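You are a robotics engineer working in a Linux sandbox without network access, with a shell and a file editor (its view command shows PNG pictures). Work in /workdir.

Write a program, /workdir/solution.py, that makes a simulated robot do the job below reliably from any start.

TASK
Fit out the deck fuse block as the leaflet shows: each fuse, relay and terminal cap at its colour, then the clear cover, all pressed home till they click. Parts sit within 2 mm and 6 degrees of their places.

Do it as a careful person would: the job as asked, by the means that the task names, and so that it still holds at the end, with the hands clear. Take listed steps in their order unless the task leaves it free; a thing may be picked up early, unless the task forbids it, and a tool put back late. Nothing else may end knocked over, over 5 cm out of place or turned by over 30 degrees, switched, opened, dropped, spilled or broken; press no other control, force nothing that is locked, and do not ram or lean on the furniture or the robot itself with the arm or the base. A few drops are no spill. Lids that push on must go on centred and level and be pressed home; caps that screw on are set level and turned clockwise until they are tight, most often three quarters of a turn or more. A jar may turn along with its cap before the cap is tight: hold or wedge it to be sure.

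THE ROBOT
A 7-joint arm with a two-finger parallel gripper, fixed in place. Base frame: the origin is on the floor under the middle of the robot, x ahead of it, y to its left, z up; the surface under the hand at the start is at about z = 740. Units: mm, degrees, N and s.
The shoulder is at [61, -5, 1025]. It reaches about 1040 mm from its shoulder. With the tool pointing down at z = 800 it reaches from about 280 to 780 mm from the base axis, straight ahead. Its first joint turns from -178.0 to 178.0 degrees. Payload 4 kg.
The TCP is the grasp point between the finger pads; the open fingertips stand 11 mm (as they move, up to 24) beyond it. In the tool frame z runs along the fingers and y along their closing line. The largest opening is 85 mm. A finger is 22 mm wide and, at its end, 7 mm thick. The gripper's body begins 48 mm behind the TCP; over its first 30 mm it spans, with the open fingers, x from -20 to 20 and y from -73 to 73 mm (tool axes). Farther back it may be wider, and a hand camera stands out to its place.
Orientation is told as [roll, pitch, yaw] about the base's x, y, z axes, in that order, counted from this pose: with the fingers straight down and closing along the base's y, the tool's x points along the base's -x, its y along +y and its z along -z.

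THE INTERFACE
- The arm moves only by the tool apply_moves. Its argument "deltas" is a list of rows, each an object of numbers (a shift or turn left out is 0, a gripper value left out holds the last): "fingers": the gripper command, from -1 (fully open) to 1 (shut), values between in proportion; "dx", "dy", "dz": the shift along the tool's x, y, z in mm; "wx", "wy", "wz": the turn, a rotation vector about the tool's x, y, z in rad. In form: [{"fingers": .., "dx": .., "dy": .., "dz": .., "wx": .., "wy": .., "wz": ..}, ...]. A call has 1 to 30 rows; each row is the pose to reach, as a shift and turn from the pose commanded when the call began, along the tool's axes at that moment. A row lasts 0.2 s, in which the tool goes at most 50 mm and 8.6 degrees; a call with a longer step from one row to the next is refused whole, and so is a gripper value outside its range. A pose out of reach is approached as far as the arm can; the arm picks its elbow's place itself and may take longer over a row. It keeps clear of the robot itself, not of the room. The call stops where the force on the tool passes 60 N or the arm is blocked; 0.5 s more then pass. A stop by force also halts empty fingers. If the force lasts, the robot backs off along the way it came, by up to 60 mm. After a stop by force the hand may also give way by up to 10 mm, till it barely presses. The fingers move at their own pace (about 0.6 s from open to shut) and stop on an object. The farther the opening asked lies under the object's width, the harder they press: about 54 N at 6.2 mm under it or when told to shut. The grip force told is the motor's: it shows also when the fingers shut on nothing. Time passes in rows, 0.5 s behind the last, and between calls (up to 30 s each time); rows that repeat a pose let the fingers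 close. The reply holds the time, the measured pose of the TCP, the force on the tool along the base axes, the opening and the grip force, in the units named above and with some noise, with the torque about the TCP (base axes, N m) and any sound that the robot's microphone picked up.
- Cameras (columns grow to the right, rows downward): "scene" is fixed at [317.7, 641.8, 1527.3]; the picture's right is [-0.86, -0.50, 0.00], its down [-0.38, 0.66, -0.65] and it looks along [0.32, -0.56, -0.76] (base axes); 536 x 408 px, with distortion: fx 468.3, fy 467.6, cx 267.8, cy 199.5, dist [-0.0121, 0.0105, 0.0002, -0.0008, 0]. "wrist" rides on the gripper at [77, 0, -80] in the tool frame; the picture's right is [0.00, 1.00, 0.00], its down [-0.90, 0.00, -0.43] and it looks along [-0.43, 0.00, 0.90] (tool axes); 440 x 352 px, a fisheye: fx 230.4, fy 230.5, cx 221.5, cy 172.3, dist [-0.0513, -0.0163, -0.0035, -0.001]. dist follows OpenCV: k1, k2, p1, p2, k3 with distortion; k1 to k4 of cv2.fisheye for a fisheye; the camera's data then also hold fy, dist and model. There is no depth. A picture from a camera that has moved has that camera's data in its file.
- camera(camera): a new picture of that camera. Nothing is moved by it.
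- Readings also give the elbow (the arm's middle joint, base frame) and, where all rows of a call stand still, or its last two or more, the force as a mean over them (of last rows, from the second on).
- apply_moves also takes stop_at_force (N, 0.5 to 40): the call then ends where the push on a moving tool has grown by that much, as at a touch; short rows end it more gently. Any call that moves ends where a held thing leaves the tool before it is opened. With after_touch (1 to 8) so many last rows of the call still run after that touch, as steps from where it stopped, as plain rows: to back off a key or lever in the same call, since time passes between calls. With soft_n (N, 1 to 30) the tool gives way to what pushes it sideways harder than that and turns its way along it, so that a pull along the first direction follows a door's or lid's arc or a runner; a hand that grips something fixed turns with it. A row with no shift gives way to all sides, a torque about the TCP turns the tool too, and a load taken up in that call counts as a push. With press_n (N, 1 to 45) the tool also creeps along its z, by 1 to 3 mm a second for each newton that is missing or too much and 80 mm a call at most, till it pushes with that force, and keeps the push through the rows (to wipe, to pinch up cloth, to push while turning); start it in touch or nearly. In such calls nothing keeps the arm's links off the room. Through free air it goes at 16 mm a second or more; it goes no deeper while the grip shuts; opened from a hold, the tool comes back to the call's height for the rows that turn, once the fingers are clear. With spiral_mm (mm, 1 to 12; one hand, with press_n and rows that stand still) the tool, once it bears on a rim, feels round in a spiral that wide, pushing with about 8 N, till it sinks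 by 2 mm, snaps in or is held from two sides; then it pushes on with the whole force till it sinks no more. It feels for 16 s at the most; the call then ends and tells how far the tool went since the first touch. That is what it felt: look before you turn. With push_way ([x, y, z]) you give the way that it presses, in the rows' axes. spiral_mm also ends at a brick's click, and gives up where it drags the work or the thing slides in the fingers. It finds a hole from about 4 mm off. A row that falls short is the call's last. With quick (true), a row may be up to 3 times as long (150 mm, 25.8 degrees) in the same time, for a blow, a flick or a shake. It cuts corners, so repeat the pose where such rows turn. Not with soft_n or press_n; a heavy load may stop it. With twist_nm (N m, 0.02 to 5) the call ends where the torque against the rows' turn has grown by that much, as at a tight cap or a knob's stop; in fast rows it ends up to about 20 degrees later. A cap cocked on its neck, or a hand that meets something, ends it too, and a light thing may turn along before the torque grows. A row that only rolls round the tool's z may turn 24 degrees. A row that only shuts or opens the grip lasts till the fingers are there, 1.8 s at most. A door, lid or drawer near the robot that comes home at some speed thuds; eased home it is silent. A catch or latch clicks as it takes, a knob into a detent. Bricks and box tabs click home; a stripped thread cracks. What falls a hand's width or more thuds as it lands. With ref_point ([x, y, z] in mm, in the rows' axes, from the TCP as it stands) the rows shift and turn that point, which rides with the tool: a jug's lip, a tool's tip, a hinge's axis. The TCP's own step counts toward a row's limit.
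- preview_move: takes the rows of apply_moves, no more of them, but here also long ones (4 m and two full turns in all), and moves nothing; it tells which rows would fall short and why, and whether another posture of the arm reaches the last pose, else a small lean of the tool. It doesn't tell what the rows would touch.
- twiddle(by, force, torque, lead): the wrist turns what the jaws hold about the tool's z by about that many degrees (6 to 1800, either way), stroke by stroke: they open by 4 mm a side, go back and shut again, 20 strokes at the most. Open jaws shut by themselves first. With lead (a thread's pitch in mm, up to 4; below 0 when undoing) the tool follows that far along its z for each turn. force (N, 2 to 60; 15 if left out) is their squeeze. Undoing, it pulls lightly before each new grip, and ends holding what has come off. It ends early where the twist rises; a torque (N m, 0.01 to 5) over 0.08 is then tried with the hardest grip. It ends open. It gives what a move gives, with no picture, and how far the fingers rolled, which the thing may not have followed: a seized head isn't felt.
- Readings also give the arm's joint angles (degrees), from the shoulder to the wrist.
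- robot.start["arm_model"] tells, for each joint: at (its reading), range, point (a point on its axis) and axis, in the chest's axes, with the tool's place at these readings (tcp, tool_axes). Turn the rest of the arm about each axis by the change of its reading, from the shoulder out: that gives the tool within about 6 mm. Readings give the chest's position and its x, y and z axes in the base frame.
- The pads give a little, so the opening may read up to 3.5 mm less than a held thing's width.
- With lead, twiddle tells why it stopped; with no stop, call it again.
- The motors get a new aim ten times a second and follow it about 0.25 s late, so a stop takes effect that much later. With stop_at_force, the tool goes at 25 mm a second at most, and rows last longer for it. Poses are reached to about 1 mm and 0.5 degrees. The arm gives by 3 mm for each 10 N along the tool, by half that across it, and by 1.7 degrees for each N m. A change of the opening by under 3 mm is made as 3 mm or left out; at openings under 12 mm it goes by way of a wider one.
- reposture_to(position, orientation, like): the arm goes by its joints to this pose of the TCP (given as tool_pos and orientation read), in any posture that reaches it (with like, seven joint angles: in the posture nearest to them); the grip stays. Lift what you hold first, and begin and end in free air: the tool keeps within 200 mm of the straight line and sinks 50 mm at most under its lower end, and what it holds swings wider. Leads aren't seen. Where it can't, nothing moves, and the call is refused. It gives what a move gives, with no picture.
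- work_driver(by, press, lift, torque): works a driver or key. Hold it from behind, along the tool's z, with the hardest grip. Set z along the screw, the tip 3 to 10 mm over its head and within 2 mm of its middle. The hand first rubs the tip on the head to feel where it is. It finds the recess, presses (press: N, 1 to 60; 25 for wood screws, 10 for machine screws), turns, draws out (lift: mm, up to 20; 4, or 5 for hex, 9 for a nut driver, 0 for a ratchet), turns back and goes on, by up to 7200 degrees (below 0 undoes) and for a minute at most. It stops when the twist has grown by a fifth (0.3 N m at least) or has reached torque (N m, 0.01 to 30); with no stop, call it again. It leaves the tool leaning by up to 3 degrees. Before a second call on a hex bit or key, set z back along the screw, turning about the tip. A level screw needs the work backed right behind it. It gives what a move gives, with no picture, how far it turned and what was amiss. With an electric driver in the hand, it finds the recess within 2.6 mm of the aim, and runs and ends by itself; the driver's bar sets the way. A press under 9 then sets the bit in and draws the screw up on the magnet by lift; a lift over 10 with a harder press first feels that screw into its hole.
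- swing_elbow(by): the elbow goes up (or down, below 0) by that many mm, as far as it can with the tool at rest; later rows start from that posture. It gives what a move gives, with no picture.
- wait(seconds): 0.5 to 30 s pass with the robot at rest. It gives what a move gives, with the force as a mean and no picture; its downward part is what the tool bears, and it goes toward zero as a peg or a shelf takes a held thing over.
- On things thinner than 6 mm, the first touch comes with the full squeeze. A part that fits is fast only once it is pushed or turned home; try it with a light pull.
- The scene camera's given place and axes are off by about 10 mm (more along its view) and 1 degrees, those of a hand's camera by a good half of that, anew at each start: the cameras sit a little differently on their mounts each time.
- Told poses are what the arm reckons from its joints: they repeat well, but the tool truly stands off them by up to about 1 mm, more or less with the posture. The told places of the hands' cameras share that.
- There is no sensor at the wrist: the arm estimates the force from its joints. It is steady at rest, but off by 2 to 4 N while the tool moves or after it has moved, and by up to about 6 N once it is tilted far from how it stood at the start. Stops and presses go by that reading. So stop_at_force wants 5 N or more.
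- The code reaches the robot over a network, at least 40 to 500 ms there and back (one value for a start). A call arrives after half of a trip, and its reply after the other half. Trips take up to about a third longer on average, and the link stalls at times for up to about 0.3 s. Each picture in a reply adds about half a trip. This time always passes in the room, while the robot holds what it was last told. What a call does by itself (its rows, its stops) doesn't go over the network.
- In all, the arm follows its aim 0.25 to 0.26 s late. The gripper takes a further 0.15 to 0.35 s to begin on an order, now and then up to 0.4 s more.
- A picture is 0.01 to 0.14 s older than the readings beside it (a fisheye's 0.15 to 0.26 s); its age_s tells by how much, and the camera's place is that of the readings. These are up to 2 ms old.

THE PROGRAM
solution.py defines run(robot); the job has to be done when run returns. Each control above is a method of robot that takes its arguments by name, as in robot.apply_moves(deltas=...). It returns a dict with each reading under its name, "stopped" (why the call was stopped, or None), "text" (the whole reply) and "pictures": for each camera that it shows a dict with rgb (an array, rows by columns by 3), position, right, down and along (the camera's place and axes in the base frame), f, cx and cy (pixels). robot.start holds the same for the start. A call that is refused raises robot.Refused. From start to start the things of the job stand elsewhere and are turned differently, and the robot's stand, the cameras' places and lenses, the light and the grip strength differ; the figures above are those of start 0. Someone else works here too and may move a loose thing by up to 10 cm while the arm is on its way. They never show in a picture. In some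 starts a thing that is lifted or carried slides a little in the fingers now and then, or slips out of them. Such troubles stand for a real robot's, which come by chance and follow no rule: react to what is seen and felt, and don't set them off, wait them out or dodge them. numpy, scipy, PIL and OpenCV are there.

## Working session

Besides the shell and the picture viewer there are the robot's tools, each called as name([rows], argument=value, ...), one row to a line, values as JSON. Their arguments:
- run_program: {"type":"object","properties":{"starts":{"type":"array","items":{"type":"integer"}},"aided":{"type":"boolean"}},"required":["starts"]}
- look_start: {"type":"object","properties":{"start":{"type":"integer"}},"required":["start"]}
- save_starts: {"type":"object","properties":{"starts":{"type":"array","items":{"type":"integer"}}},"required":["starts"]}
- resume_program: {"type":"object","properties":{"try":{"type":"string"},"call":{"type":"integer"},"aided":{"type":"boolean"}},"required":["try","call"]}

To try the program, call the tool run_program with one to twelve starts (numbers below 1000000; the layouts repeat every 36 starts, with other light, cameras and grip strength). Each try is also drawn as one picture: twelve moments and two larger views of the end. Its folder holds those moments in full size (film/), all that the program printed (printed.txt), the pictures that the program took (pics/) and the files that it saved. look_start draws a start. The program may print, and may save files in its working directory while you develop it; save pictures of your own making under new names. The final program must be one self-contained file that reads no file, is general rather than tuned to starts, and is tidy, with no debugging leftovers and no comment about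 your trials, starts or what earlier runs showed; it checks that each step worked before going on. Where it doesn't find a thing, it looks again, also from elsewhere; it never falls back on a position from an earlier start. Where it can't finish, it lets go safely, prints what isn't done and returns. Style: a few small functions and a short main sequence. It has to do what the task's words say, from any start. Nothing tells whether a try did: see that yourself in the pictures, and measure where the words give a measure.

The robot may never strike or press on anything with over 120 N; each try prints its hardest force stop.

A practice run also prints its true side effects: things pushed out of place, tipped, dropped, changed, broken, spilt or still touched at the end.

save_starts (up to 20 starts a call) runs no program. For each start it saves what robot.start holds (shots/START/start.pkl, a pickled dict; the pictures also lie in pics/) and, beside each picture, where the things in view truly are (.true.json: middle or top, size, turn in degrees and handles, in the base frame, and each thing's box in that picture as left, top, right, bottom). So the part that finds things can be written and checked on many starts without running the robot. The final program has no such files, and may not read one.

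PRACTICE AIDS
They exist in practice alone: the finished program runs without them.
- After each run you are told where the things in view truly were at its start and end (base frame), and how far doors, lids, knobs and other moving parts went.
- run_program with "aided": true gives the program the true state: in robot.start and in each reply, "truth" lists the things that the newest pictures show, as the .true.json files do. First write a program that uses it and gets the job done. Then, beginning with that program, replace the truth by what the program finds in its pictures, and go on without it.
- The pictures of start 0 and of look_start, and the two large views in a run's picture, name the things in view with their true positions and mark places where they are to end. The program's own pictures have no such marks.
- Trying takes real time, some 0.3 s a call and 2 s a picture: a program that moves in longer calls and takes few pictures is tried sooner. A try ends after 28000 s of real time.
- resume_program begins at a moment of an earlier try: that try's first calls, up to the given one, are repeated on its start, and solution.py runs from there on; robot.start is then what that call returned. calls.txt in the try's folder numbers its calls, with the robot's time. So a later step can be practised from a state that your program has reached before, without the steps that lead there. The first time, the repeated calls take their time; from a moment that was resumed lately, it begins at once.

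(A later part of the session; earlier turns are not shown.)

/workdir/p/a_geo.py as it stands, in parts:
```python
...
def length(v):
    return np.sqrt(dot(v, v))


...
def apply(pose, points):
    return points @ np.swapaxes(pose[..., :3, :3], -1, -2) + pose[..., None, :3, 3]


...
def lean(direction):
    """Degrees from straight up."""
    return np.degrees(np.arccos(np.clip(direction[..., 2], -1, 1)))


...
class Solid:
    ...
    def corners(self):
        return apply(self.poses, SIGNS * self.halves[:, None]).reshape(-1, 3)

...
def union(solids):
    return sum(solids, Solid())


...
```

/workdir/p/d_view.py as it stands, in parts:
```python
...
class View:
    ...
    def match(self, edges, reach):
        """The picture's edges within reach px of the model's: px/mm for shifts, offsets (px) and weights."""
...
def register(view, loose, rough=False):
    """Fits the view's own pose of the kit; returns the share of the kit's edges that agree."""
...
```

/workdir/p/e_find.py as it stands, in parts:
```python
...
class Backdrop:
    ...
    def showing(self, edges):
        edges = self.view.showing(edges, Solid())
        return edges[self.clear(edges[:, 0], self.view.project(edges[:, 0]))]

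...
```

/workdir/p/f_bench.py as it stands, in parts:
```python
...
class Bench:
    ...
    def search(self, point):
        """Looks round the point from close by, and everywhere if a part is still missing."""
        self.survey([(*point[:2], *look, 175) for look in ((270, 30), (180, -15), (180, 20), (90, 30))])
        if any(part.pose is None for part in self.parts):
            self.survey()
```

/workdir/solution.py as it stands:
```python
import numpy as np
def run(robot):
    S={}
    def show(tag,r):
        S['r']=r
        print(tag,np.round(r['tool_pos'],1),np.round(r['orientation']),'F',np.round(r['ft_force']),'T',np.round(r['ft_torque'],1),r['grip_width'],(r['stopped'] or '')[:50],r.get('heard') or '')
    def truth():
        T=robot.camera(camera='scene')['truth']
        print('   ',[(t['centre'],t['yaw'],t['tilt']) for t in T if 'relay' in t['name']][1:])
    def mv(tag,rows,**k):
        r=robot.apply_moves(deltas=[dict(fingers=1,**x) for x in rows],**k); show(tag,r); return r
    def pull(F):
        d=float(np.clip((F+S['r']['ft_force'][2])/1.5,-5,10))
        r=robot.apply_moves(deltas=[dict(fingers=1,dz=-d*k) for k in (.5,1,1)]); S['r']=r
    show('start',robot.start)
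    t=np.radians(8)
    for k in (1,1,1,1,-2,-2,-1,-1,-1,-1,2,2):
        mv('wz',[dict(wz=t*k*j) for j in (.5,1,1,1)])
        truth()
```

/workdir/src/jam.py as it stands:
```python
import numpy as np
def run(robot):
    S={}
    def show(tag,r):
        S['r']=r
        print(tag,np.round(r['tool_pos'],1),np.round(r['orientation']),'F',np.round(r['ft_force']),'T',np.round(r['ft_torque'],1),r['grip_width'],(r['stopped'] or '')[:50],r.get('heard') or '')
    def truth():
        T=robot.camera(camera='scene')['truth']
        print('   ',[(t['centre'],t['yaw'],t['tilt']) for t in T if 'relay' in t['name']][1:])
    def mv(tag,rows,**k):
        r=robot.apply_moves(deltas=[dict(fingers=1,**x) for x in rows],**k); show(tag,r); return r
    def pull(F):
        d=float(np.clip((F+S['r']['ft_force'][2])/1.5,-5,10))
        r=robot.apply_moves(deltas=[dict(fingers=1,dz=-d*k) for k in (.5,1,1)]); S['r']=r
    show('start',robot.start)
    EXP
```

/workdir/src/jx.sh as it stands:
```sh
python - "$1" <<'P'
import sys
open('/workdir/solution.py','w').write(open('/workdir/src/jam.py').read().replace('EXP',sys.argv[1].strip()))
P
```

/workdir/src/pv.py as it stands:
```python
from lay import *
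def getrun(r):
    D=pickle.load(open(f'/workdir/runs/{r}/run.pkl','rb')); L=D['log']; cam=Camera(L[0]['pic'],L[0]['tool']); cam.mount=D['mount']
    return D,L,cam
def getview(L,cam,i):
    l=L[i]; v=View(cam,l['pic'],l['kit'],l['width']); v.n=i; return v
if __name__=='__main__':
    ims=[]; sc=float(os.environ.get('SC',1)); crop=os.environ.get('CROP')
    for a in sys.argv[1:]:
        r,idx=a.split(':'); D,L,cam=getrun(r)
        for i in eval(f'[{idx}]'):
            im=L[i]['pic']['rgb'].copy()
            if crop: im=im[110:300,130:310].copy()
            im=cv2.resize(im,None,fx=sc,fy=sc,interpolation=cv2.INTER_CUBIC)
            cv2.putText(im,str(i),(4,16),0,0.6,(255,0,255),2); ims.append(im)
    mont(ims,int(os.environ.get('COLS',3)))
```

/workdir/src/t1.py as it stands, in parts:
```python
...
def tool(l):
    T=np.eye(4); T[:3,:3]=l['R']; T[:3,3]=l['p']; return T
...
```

resume_program(try="018_start9", call=387, aided=true)

```text
start 9: the program ran to its end; ended at 737 s after 24 calls; force stops 0; side effects: fb relay2 is still touched; picture: runs/021_start9/film.png
truly, at the start (base frame, mm): blue maxi fuse middle [467.0, 82.0, 753.0], turned -108.0 degrees; blue maxi fuse middle [580.0, 86.0, 767.0], turned -90.0 degrees; yellow maxi fuse middle [537.0, 261.0, 753.0], turned -144.0 degrees; yellow maxi fuse middle [580.0, 230.0, 767.0], turned -90.0 degrees; orange maxi fuse middle [510.0, 158.0, 767.0], turned -90.0 degrees; orange maxi fuse middle [580.0, 158.0, 767.0], turned -90.0 degrees; green maxi fuse middle [545.0, 185.0, 761.0], turned 124.0 degrees; green maxi fuse middle [588.0, 272.0, 753.0], turned 19.0 degrees; red maxi fuse middle [510.0, 122.0, 767.0], turned -90.0 degrees; red maxi fuse middle [580.0, 122.0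, 767.0], turned -90.0 degrees; black plug-in relay middle [640.0, 299.0, 763.0], turned 4.0 degrees; grey plug-in relay middle [670.0, 153.0, 769.0], turned -90.0 degrees; black plug-in relay middle [648.0, 82.0, 770.0], turned 136.0 degrees; red terminal cap middle [541.0, -287.0, 761.0], turned -57.0 degrees; black terminal cap middle [553.0, -391.0, 761.0], turned -85.0 degrees; clear fuse cover middle [685.0, -395.0, 780.0], turned -72.0 degrees
truly, at the end (base frame, mm): blue maxi fuse middle [652.0, -5.0, 792.0], turned -90.0 degrees; blue maxi fuse middle [599.0, -80.0, 791.0], turned -90.0 degrees; yellow maxi fuse middle [651.0, -30.0, 791.0], turned -90.0 degrees; yellow maxi fuse middle [600.0, -55.0, 791.0], turned 90.0 degrees; orange maxi fuse middle [651.0, -55.0, 791.0], turned -90.0 degrees; orange maxi fuse middle [600.0, -105.0, 792.0], turned -90.0 degrees; green maxi fuse middle [652.0, -80.0, 791.0], turned -90.0 degrees; green maxi fuse middle [600.0, -5.0, 791.0], turned -90.0 degrees; red maxi fuse middle [600.0, -30.0, 791.0], turned -90.0 degrees; red maxi fuse middle [651.0, -105.0, 791.0], turned -90.0 degrees; black plug-in relay middle [640.0, 299.0, 763.0], turned 4.0 degrees; grey plug-in relay middle [626.0, -160.0, 794.0], turned 90.0 degrees; black plug-in relay middle [648.0, 82.0, 770.0], turned 136.0 degrees; red terminal cap middle [541.0, -287.0, 761.0], turned -57.0 degrees; black terminal cap middle [553.0, -391.0, 761.0], turned -85.0 degrees; clear fuse cover middle [685.0, -395.0, 780.0], turned -72.0 degrees
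start [649.4  81.3 796.9] [  -1.    1. -133.] F [ 3. -2.  0.] T [ 0.3  0.4 -0. ] 28.1  
wz [649.   82.3 796.9] [  -1.    1. -140.] F [ 3. -0. -1.] T [0.5 0.2 0.8] 28.1  
    [([625.0, -160.0, 794.0], 90.0, 1), ([647.0, 82.0, 769.0], 130.0, 5)]
wz [649.7  83.4 796.9] [  -1.    1. -146.] F [ 5. -0.  0.] T [0.4 0.5 1.8] 28.4  
    [([625.0, -160.0, 794.0], 90.0, 1), ([648.0, 83.0, 770.0], 125.0, 5)]
wz [648.7  82.3 797. ] [  -1.    0. -154.] F [2. 1. 0.] T [-0.   0.4  1.7] 32.0  
    [([625.0, -160.0, 794.0], 90.0, 1), ([648.0, 83.0, 770.0], 126.0, 4)]
wz [646.7  81.9 796.9] [  -1.   -0. -162.] F [-2.  0.  0.] T [0.4 0.7 1.5] 34.9  
    [([625.0, -160.0, 794.0], 90.0, 1), ([649.0, 83.0, 770.0], 127.0, 4)]
wz [645.1  79.1 797.2] [  -0.   -0. -149.] F [-5. -1.  2.] T [0.  0.6 0.2] 31.3  
    [([625.0, -160.0, 794.0], 90.0, 1), ([649.0, 83.0, 770.0], 131.0, 3)]
wz [646.9  78.8 797.3] [  -0.    0. -134.] F [-5. -1.  1.] T [-0.1  0.3 -0.3] 28.1  
    [([626.0, -160.0, 794.0], 90.0, 1), ([648.0, 82.0, 770.0], 137.0, 2)]
wz [647.3  77.9 797.1] [  -0.    0. -128.] F [-4. -2.  0.] T [ 0.   0.2 -0.9] 28.1  
    [([626.0, -160.0, 794.0], 90.0, 1), ([648.0, 81.0, 770.0], 142.0, 3)]
wz [647.9  76.5 797.1] [   0.   -0. -120.] F [-4. -3.  0.] T [-0.2  0.  -1.1] 28.1  
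    [([626.0, -160.0, 794.0], 90.0, 1), ([648.0, 80.0, 770.0], 150.0, 2)]
wz [648.7  75.1 797.4] [   0.   -0. -112.] F [-3. -3.  1.] T [-0.5  0.2 -1.3] 28.4  
    [([626.0, -160.0, 794.0], 90.0, 1), ([649.0, 78.0, 770.0], 157.0, 2)]
wz [649.6  73.8 797.2] [   1.   -1. -104.] F [-1. -4.  0.] T [-0.7  0.2 -1. ] 28.4  
    [([626.0, -160.0, 794.0], 90.0, 1), ([649.0, 77.0, 770.0], 166.0, 2)]
wz [648.   76.5 797.2] [   0.   -0. -120.] F [-4. -2.  2.] T [-0.1  0.1 -1.2] 28.4  
    [([626.0, -160.0, 794.0], 90.0, 1), ([648.0, 80.0, 770.0], 149.0, 2)]
wz [647.3  79.2 797.5] [  -1.    0. -134.] F [-2. -1.  1.] T [ 0.2  0.3 -0.1] 28.4  
    [([626.0, -160.0, 794.0], 90.0, 1), ([648.0, 82.0, 770.0], 136.0, 2)]
```

```bash
cd /workdir; bash src/jx.sh "
    t=np.radians(20)
    for i in range(9):
        pull(18)
        mv('wz',[dict(wz=-t*j) for j in (1,2,2,1,0.4,0.4,1,2,2,1,0.4,0.4,1,2,2,1,0.4,0.4,0,0)])
        truth()
        if S['r']['ft_force'][2]>-4: break
"
```

```text
(no output)
```

resume_program(try="018_start9", call=387, aided=true)

```text
start 9: the program ran to its end; ended at 749 s after 15 calls; force stops 0; side effects: fb relay2 is still touched; picture: runs/022_start9/film.png
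truly, at the start (base frame, mm): blue maxi fuse middle [467.0, 82.0, 753.0], turned -108.0 degrees; blue maxi fuse middle [580.0, 86.0, 767.0], turned -90.0 degrees; yellow maxi fuse middle [537.0, 261.0, 753.0], turned -144.0 degrees; yellow maxi fuse middle [580.0, 230.0, 767.0], turned -90.0 degrees; orange maxi fuse middle [510.0, 158.0, 767.0], turned -90.0 degrees; orange maxi fuse middle [580.0, 158.0, 767.0], turned -90.0 degrees; green maxi fuse middle [545.0, 185.0, 761.0], turned 124.0 degrees; green maxi fuse middle [588.0, 272.0, 753.0], turned 19.0 degrees; red maxi fuse middle [510.0, 122.0, 767.0], turned -90.0 degrees; red maxi fuse middle [580.0, 122.0, 767.0], turned -90.0 degrees; black plug-in relay middle [640.0, 299.0, 763.0], turned 4.0 degrees; grey plug-in relay middle [670.0, 153.0, 769.0], turned -90.0 degrees; black plug-in relay middle [648.0, 82.0, 770.0], turned 136.0 degrees; red terminal cap middle [541.0, -287.0, 761.0], turned -57.0 degrees; black terminal cap middle [553.0, -391.0, 761.0], turned -85.0 degrees; clear fuse cover middle [685.0, -395.0, 780.0], turned -72.0 degrees
truly, at the end (base frame, mm): blue maxi fuse middle [651.0, -5.0, 792.0], turned -90.0 degrees; blue maxi fuse middle [599.0, -80.0, 791.0], turned -90.0 degrees; yellow maxi fuse middle [651.0, -30.0, 791.0], turned -90.0 degrees; yellow maxi fuse middle [599.0, -55.0, 791.0], turned 90.0 degrees; orange maxi fuse middle [651.0, -55.0, 791.0], turned -90.0 degrees; orange maxi fuse middle [599.0, -105.0, 792.0], turned -90.0 degrees; green maxi fuse middle [651.0, -80.0, 791.0], turned -90.0 degrees; green maxi fuse middle [599.0, -5.0, 791.0], turned -90.0 degrees; red maxi fuse middle [599.0, -30.0, 791.0], turned -90.0 degrees; red maxi fuse middle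 [651.0, -105.0, 791.0], turned -90.0 degrees; black plug-in relay middle [639.0, 299.0, 763.0], turned 4.0 degrees; grey plug-in relay middle [625.0, -160.0, 794.0], turned 90.0 degrees; black plug-in relay middle [647.0, 82.0, 787.0], turned 136.0 degrees; red terminal cap middle [541.0, -287.0, 761.0], turned -57.0 degrees; black terminal cap middle [553.0, -391.0, 761.0], turned -85.0 degrees; clear fuse cover middle [685.0, -395.0, 780.0], turned -72.0 degrees
start [649.4  81.3 796.9] [  -1.    1. -133.] F [ 3. -2.  0.] T [ 0.3  0.4 -0. ] 28.1  
wz [649.7  81.8 798.7] [  -1.    0. -134.] F [  9.  -0. -14.] T [ 0.2  0.2 -0.2] 28.4  
    [([625.0, -160.0, 794.0], 90.0, 1), ([648.0, 82.0, 771.0], 136.0, 4)]
wz [649.4  81.8 800.3] [  -1.    0. -134.] F [  7.  -1. -15.] T [-0.1  0.1 -0. ] 28.4  
    [([625.0, -160.0, 794.0], 90.0, 1), ([648.0, 82.0, 773.0], 136.0, 3)]
wz [648.8  82.  801.7] [  -1.    0. -134.] F [  7.  -1. -15.] T [ 0.2 -0.1 -0.2] 28.4  
    [([625.0, -160.0, 794.0], 90.0, 1), ([647.0, 82.0, 774.0], 136.0, 3)]
wz [648.7  81.7 803.2] [  -1.    0. -133.] F [  6.  -0. -15.] T [ 0.2  0.1 -0.1] 28.4  
    [([625.0, -160.0, 794.0], 90.0, 1), ([647.0, 82.0, 776.0], 136.0, 2)]
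wz [648.7  81.3 815.1] [  -0.    1. -133.] F [ 2. -1.  1.] T [ 0.1  0.4 -0.3] 28.4  
    [([625.0, -160.0, 794.0], 90.0, 1), ([647.0, 82.0, 787.0], 136.0, 3)]
```

```bash
cd /workdir
cat > src/st.py <<'E'
import re,sys,glob,collections,numpy as np
D=collections.defaultdict(list); C=collections.defaultdict(list); S=[]; TR=collections.Counter()
def vec(s): return [float(x) for x in s.split()]
for f in sorted(sum((glob.glob(f'/workdir/runs/{a}/dev.txt') for a in sys.argv[1:]),[])):
    kind=None; last=None
    for n,l in enumerate(open(f)):
        if l.startswith('=='):
            kind=l.split()[2]; st=int(re.search(r' st (\d)',l)[1]) if ' st ' in l else 9; first=True
        m=re.match(r'  (\w+) +\[(.*?)\] \[(.*?)\] lag \[(.*?)\] F \[(.*?)\] w (\S+) ?(.*)',l)
        if m:
            tag=m[1]; p=vec(m[2]); F=vec(m[5])
            if tag=='down' and st<2: D[kind,st].append((p[2],F[2]))
            if tag in('down','press') and st==0 and m[7].strip().isdigit():
                c=int(m[7]); 
                if last is not None and c>last: C[kind].append(F[2])
                last=c
        if l.startswith('slid'):
            v=np.linalg.norm(vec(l[6:].strip(' []\n')))
            if v>1.2: S.append((f.split('/')[-2][4:],n+1,kind,st,round(float(v),1)))
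        if l.startswith('TROUBLE'): print(f.split('/')[-2],n+1,kind,st,l[8:90].strip())
for k in sorted(D): print(k,len(D[k]),'heights',np.percentile([h for h,_ in D[k]],[0,10,50,90,100]).round(1),'top',sorted([h for h,_ in D[k]])[-8:])
for k in C: print('click',k,len(C[k]),np.percentile(C[k],[0,10,50,90,100]))
print(S)
E
python src/st.py 018_start{1,3,12,31}; for s in 1 3; do grep -A12 -E '== (clear|red cap)' runs/018_start$s/dev.txt | cut -c1-130 | grep -E '==|down|press'; done; sed -n 178,215p runs/018_start1/dev.txt | cut -c1-130
```

```text
018_start1 6 fuse 0 stopped in row 6: the held thing left the tool; the commanded pose is now the meas
018_start1 56 fuse 3 the yellow fuse has left the fingers
018_start1 65 fuse 1 the fingers met something at the yellow fuse
018_start1 201 relay 0 the black relay doesn't go in
018_start12 228 cap 0 the black cap isn't where it was
018_start3 116 fuse 2 the green fuse isn't between the fingers
018_start3 206 relay 3 stopped in row 18: the held thing left the tool; the commanded pose is now the mea
018_start31 147 fuse 1 stopped in row 5: the held thing left the tool; the commanded pose is now the meas
('cap', 0) 8 heights [1.5 1.6 1.9 2.2 2.3] top [1.5, 1.6, 1.8, 1.8, 2.0, 2.0, 2.1, 2.3]
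('cover', 0) 4 heights [1.6 1.8 2.3 2.5 2.5] top [1.6, 2.3, 2.4, 2.5]
('fuse', 0) 40 heights [5.3 5.8 6.4 9.5 9.9] top [8.2, 9.0, 9.3, 9.5, 9.5, 9.6, 9.8, 9.9]
('fuse', 1) 12 heights [1.3 1.5 2.1 2.4 3.3] top [1.8, 2.0, 2.2, 2.2, 2.3, 2.3, 2.4, 3.3]
('relay', 0) 25 heights [ 0.2  8.1  8.9 11.4 12.1] top [9.5, 9.6, 9.7, 10.4, 10.6, 12.0, 12.1, 12.1]
('relay', 1) 7 heights [1.1 1.5 1.9 2.4 2.9] top [1.1, 1.7, 1.9, 1.9, 2.0, 2.1, 2.9]
click fuse 40 [12. 16. 19. 21. 23.]
click relay 12 [19.  20.  25.5 33.8 36. ]
click cap 8 [14.  14.7 17.5 25.2 28. ]
click cover 4 [15.  16.2 22.  27.1 28. ]
[('start12', 105, 'fuse', 0, 2.0), ('start12', 177, 'relay', 0, 2.0), ('start3', 64, 'fuse', 1, 2.5), ('start3', 247, 'cap', 0, 1.5), ('start31', 117, 'fuse', 0, 1.5), ('start31', 128, 'fuse', 0, 1.5), ('start31', 293, 'cover', 0, 1.5)]
== red cap [ -97. -201.  -12.] st 0 cost 2 w 22 4.5 sl 0 0 [  32. -106.   18.] t 911 pic 92
  down     [-0.3 -0.2  2. ] [-0.2 -0.1 -0.1] lag [-1.1 -1.   1.5] F [-1.  1.  1.] w 21.5 14
  press    [-0.2 -0.2  1.4] [-0.3 -0.6 -0.1] lag [ 1.2 -2.   8.1] F [-1.  1.  8.] w 21.5 14
  press    [-0.7 -0.   0.3] [-0.3 -0.7 -0.1] lag [ 2.9 -2.8 14.2] F [ 0.  0. 15.] w 21.5 15
== clear cover [  10. -260.   28.] st 0 cost 2 w 48 4.5 sl 8 8 [ 0. 50. 52.] t 950 pic 94
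  down     [-0.1 -0.3  2.5] [-0.  -0.1 -0.6] lag [-0.2 -1.7  1.7] F [1. 1. 2.] w 50.0 15
  press    [-0.4  0.   2.1] [-0.  -0.3 -0.6] lag [ 1.8 -1.8  8.5] F [ 1.  1. 11.] w 50.0 15
  press    [-0.3 -0.3  0.6] [-0.1 -0.5 -0.7] lag [ 4.2 -2.6 14.2] F [ 3.  1. 19.] w 50.0 16
== red cap [-127. -137.  -12.] st 0 cost 2 w 22 4.5 sl 15 15 [  32. -106.   18.] t 949 pic 85
  down     [-0.2 -0.1  2.3] [ 0.2 -0.3  0.1] lag [0.5 0.3 0.1] F [-2.  0.  1.] w 21.7 14
  press    [-1.   0.1  0.7] [-0.1 -0.6  0.2] lag [ 1.7 -0.7  5.7] F [-1.  0.  6.] w 21.7 14
  press    [-1.1  0.3  0.6] [-0.4 -1.   0.2] lag [ 3.7 -1.8 12.8] F [-2.  1. 13.] w 21.7 14
  press    [-1.3  0.3  0.4] [-0.6 -1.4  0.2] lag [ 5.5 -3.  19.8] F [-2.  1. 21.] w 21.7 14
  press    [-1.   0.3 -0.6] [-0.8 -1.4  0.3] lag [ 7.8 -4.2 26. ] F [ 3. -3. 28.] w 21.7 15
== clear cover [  10. -260.   28.] st 0 cost 3 w 12 4.5 sl 22 22 [ 0. 50. 52.] t 990 pic 87
  down     [-0.4 -0.2  1.6] [ 0.3 -0.3  0.2] lag [0.6 0.7 0.3] F [-1.  1. -2.] w 12.0 15
  press    [-0.7  0.3  1.1] [-0.1 -0.5  0.3] lag [2.6 0.4 7. ] F [-0.  1.  7.] w 12.0 15
  press    [-0.8  0.5  0.1] [-0.1 -0.7  0.3] lag [ 4.7 -0.2 13.2] F [ 1.  2. 15.] w 12.0 16
  above    [ 0.2 -0.4 -0.1] [-0.1 -0.2  0.2] lag [-0.7 -1.   0.1] F [1. 2. 1.] w 28.0 [0. 0.]
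  down     [-0.1 -0.9  2. ] [0.2 0.3 0.2] lag [-0.8 -1.9  0.1] F [0. 1. 2.] w 28.0 11

== black relay [ 45. 196.   2.] st 0 cost 1 w 28 4.5 sl 0 0 [-46. -55.  26.] t 668 pic 74
confirm [0.16 0.55 0.33] 0.06
  at       [-0.1  0.1 -0.5] [ 0.  -0.1  0.2] lag [-0.6 -1.2 -0.1] F [-0.  1.  0.] w 37.5 None
  shut     [ 0.  -0.7  0.5] [0.2 0.2 0.1] lag [-0.5 -2.   0.9] F [-0. -1.  2.] w 28.0
  lifted   [ 0.  0. 20.] [0.1 0.2 0.1] lag [-0.5 -1.3  0.4] F [-0.  0.  0.] w 28.0
slid [ 0. -0. -0.]
  above    [ 0.3 -0.5  0.1] [ 0.  -0.5 -0.1] lag [-0.8 -1.4  1.4] F [-0.  0.  1.] w 28.0 [0. 0.]
  down     [ 0.3 -0.5  9.7] [-0.3 -0.1  0.4] lag [-0.4 -1.9  9.1] F [-4.  2. 14.] w 28.0 11
  above    [-0.1  0.4  0.3] [-0.3 -0.1 -0.1] lag [-0.5 -0.8  1.1] F [-0. -0.  1.] w 28.0 [2. 0.]
  down     [ 0.8 -0.5  9.3] [ 0.3 -0.1  0.4] lag [ 0.3 -1.3  8.4] F [-3.  2. 12.] w 28.0 11
  above    [-0.4 -0.5  1. ] [ 0.1 -0.2 -0. ] lag [-0.9 -1.3  1.9] F [-0.  1.  2.] w 28.0 [-2.  0.]
  down     [-1.6 -0.5 10.6] [-0.2  0.3  0.1] lag [-2.5 -1.8 10.5] F [-7.  2. 17.] w 28.0 11
  above    [ 0.1 -0.2  0.2] [-0.1 -0.5 -0. ] lag [-0.3 -1.1  1.1] F [-1.  1.  0.] w 28.0 [0. 2.]
  down     [0.2 1.4 9.6] [ 0.3 -0.3 -0. ] lag [-0.1  0.2  8.7] F [-3.  4. 14.] w 28.0 11
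  above    [-0.2 -0.2 -0.3] [-0.1 -0.  -0. ] lag [-0.8 -1.3  1.1] F [-1.  1.  1.] w 28.0 [ 0. -2.]
  down     [-0.1 -0.2 12.1] [-0.   0.3  0.1] lag [-0.9 -1.5 11.2] F [-6.  3. 17.] w 28.0 11
  above    [-0.3 -0.1  0.5] [-0.1 -0.  -0. ] lag [-1.2 -1.   2. ] F [-0.  1. -0.] w 28.0 [5. 0.]
  down     [ 1.  -0.8 12.1] [-0.1  0.1  0.1] lag [-0.1 -1.8 12.1] F [-5.  2. 18.] w 28.0 11
  above    [-0.  -0.2 -0.4] [-0.1 -0.  -0. ] lag [-0.6 -1.6  0.8] F [-0.  2.  1.] w 28.0 [-5.  0.]
  down     [ 0.  -0.5 12. ] [-0.1 -0.1  0.1] lag [-0.6 -2.1 10.8] F [-6.  2. 18.] w 28.0 11
TROUBLE the black relay doesn't go in
  down     [ 0.3 -0.8  0.2] [-0.1 -0.   0.2] lag [-0.5 -1.5  1.3] F [-1.  2.  4.] w 28.0 None
missing []

== black relay [-144.   40.   -1.] st 0 cost 1 w 28 4.5 sl 0 0 [ 46. -55.  26.] t 754 pic 81
confirm [0.09 0.08 0.24] 0.04
  at       [ 0.6 -0.1  0.5] [-0.1  0.1  0.1] lag [-0.6 -1.6  0.8] F [-1.  1.  1.] w 37.2 None
  shut     [ 0.8 -0.3  0.8] [ 0.3 -0.3  0.1] lag [-0.4 -1.8  1.1] F [-1.  0.  2.] w 28.0
  lifted   [ 0.1  0.4 20.7] [ 0.3 -0.2  0.1] lag [-1.  -1.2  1. ] F [0. 1. 1.] w 28.0
slid [-0.39  0.    0.31]
  above    [0.5 0.2 0.5] [-0.1 -0.   0.4] lag [-0.4 -0.8  1.6] F [-1.  1. -0.] w 28.0 [0. 0.]
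  down     [ 0.7 -0.3  8.2] [-0.1 -0.4 -0.1] lag [ 0.4 -1.1  7.8] F [-1.  3. 10.] w 28.0 11
  press    [ 0.2 -0.3  7.9] [-0.3 -0.8 -0.1] lag [ 2.1 -1.9 14.7] F [-2.  3. 18.] w 28.0 11
  press    [-0.4 -0.   4.7] [-0.4 -1.1 -0.2] lag [ 3.7 -2.4 18.7] F [-1.  2. 23.] w 28.0 11
  press    [-0.7  0.1  4.3] [-0.6 -1.5 -0.2] lag [ 5.7 -3.1 25.5] F [-1.  2. 31.] w 28.0 11
```

```bash
cd /workdir/src; cat > t34.py <<'E'
from pv import *
for r in sys.argv[1:]:
    D,L,cam=getrun(r); out=[]
    for i,l in enumerate(L):
        if l['extra'] and l['truth']:
            name,hold,stage=l['extra']; kind={'fuse':FUSE,'relay':RELAY,'cap':CAP,'cover':COVER}[name.split()[-1]]
            pose=l['tool']@inv(hold); c=kind.solid.corners(); mid=(c.max(0)+c.min(0))/2
            p=apply(pose,mid[None])[0]
            t=min(l['truth'],key=lambda t:length(np.array(t['centre'])-p))
            d=np.array(t['centre'])-p
            out.append((i,name,stage,d,d@l['tool'][:3,:3],t.get('tilt',0)-lean(pose[:3,2])))
    m=np.median([o[3] for o in out],0)
    print(r,'median',m,'n',len(out))
    for o in out:
        if length(o[3]-m)>1.8 or abs(o[5])>3: print('   ',o[0],o[1],o[2],'base',(o[3]-m).round(1),'tilt',round(o[5]))
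E
OMP_NUM_THREADS=1 python t34.py 018_start{1,3,12,31}
```

```text
018_start1 median [-0.09 -0.17 -0.04] n 24
018_start3 median [ 0.08 -0.3   0.43] n 23
    73 black relay 0 base [0.  0.  1.9] tilt 1
018_start12 median [ 0.22  0.07 -0.51] n 25
    44 yellow fuse 1 base [-0.8  0.  -2.9] tilt 1
    50 orange fuse 0 base [ 0.5  0.  -2.1] tilt 1
018_start31 median [-0.54  0.01 -0.3 ] n 29
    47 yellow fuse 0 base [ 1.5 -1.1 -0. ] tilt 0
    55 green fuse 0 base [ 0.8 -0.  -2.6] tilt 0
    91 black relay 1 base [ 0.3  0.1 -1.9] tilt 2
```

```bash
cd /workdir/src; cat > t35.py <<'E'
from pv import *
KN={'fuse':FUSE,'relay':RELAY,'cap':CAP,'cover':COVER}
for r in sys.argv[1:]:
    D,L,cam=getrun(r); out=[]
    for i,l in enumerate(L):
        if i<7: continue
        v=getview(L,cam,i)
        held=l['extra'][0] if l['extra'] else None
        hid=union(KN[n.split()[-1]].solid.at(p) for n,p,s in l['parts'] if p is not None)
        if held: hid+=KN[held.split()[-1]].solid.at(v.tool@inv(l['extra'][1]))
        n=len(v.showing(KIT_EDGES,KIT+hid))
        out.append((i,n,register(v,hid)))
    a=np.array(out); print(r,len(a),'agree pct',np.percentile(a[:,2],[0,5,25,50]).round(2),'n pct',np.percentile(a[:,1],[0,5,50]),[(int(i),int(n),round(g,2)) for i,n,g in out if g<0.6][:14])
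E
OMP_NUM_THREADS=1 python t35.py 018_start{1,3,12,31,5,9}
```

```text
018_start1 90 agree pct [0.59 0.8  0.91 0.95] n pct [ 51.   160.95 359.  ] [(43, 290, np.float64(0.59))]
018_start3 83 agree pct [0.72 0.8  0.85 0.91] n pct [ 49.   90.1 284. ] []
018_start12 80 agree pct [0.75 0.79 0.87 0.92] n pct [ 41.    84.15 303.  ] []
018_start31 94 agree pct [0.48 0.88 0.93 0.95] n pct [ 22.    67.95 300.  ] [(84, 22, np.float64(0.48))]
018_start5 180 agree pct [0.31 0.37 0.62 0.69] n pct [ 60.   117.95 328.  ] [(89, 270, np.float64(0.59)), (90, 305, np.float64(0.38)), (91, 314, np.float64(0.4)), (92, 129, np.float64(0.4)), (93, 515, np.float64(0.57)), (94, 281, np.float64(0.59)), (96, 308, np.float64(0.37)), (97, 296, np.float64(0.39)), (98, 302, np.float64(0.37)), (99, 107, np.float64(0.42)), (100, 496, np.float64(0.58)), (101, 173, np.float64(0.31)), (102, 514, np.float64(0.48)), (103, 212, np.float64(0.53))]
018_start9 126 agree pct [0.1  0.17 0.26 0.77] n pct [ 41.    92.75 316.5 ] [(75, 361, np.float64(0.18)), (76, 614, np.float64(0.18)), (77, 321, np.float64(0.12)), (78, 444, np.float64(0.16)), (79, 389, np.float64(0.24)), (80, 452, np.float64(0.18)), (81, 344, np.float64(0.14)), (82, 305, np.float64(0.14)), (83, 319, np.float64(0.2)), (84, 666, np.float64(0.17)), (85, 398, np.float64(0.17)), (86, 398, np.float64(0.19)), (87, 449, np.float64(0.18)), (88, 316, np.float64(0.22))]
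```

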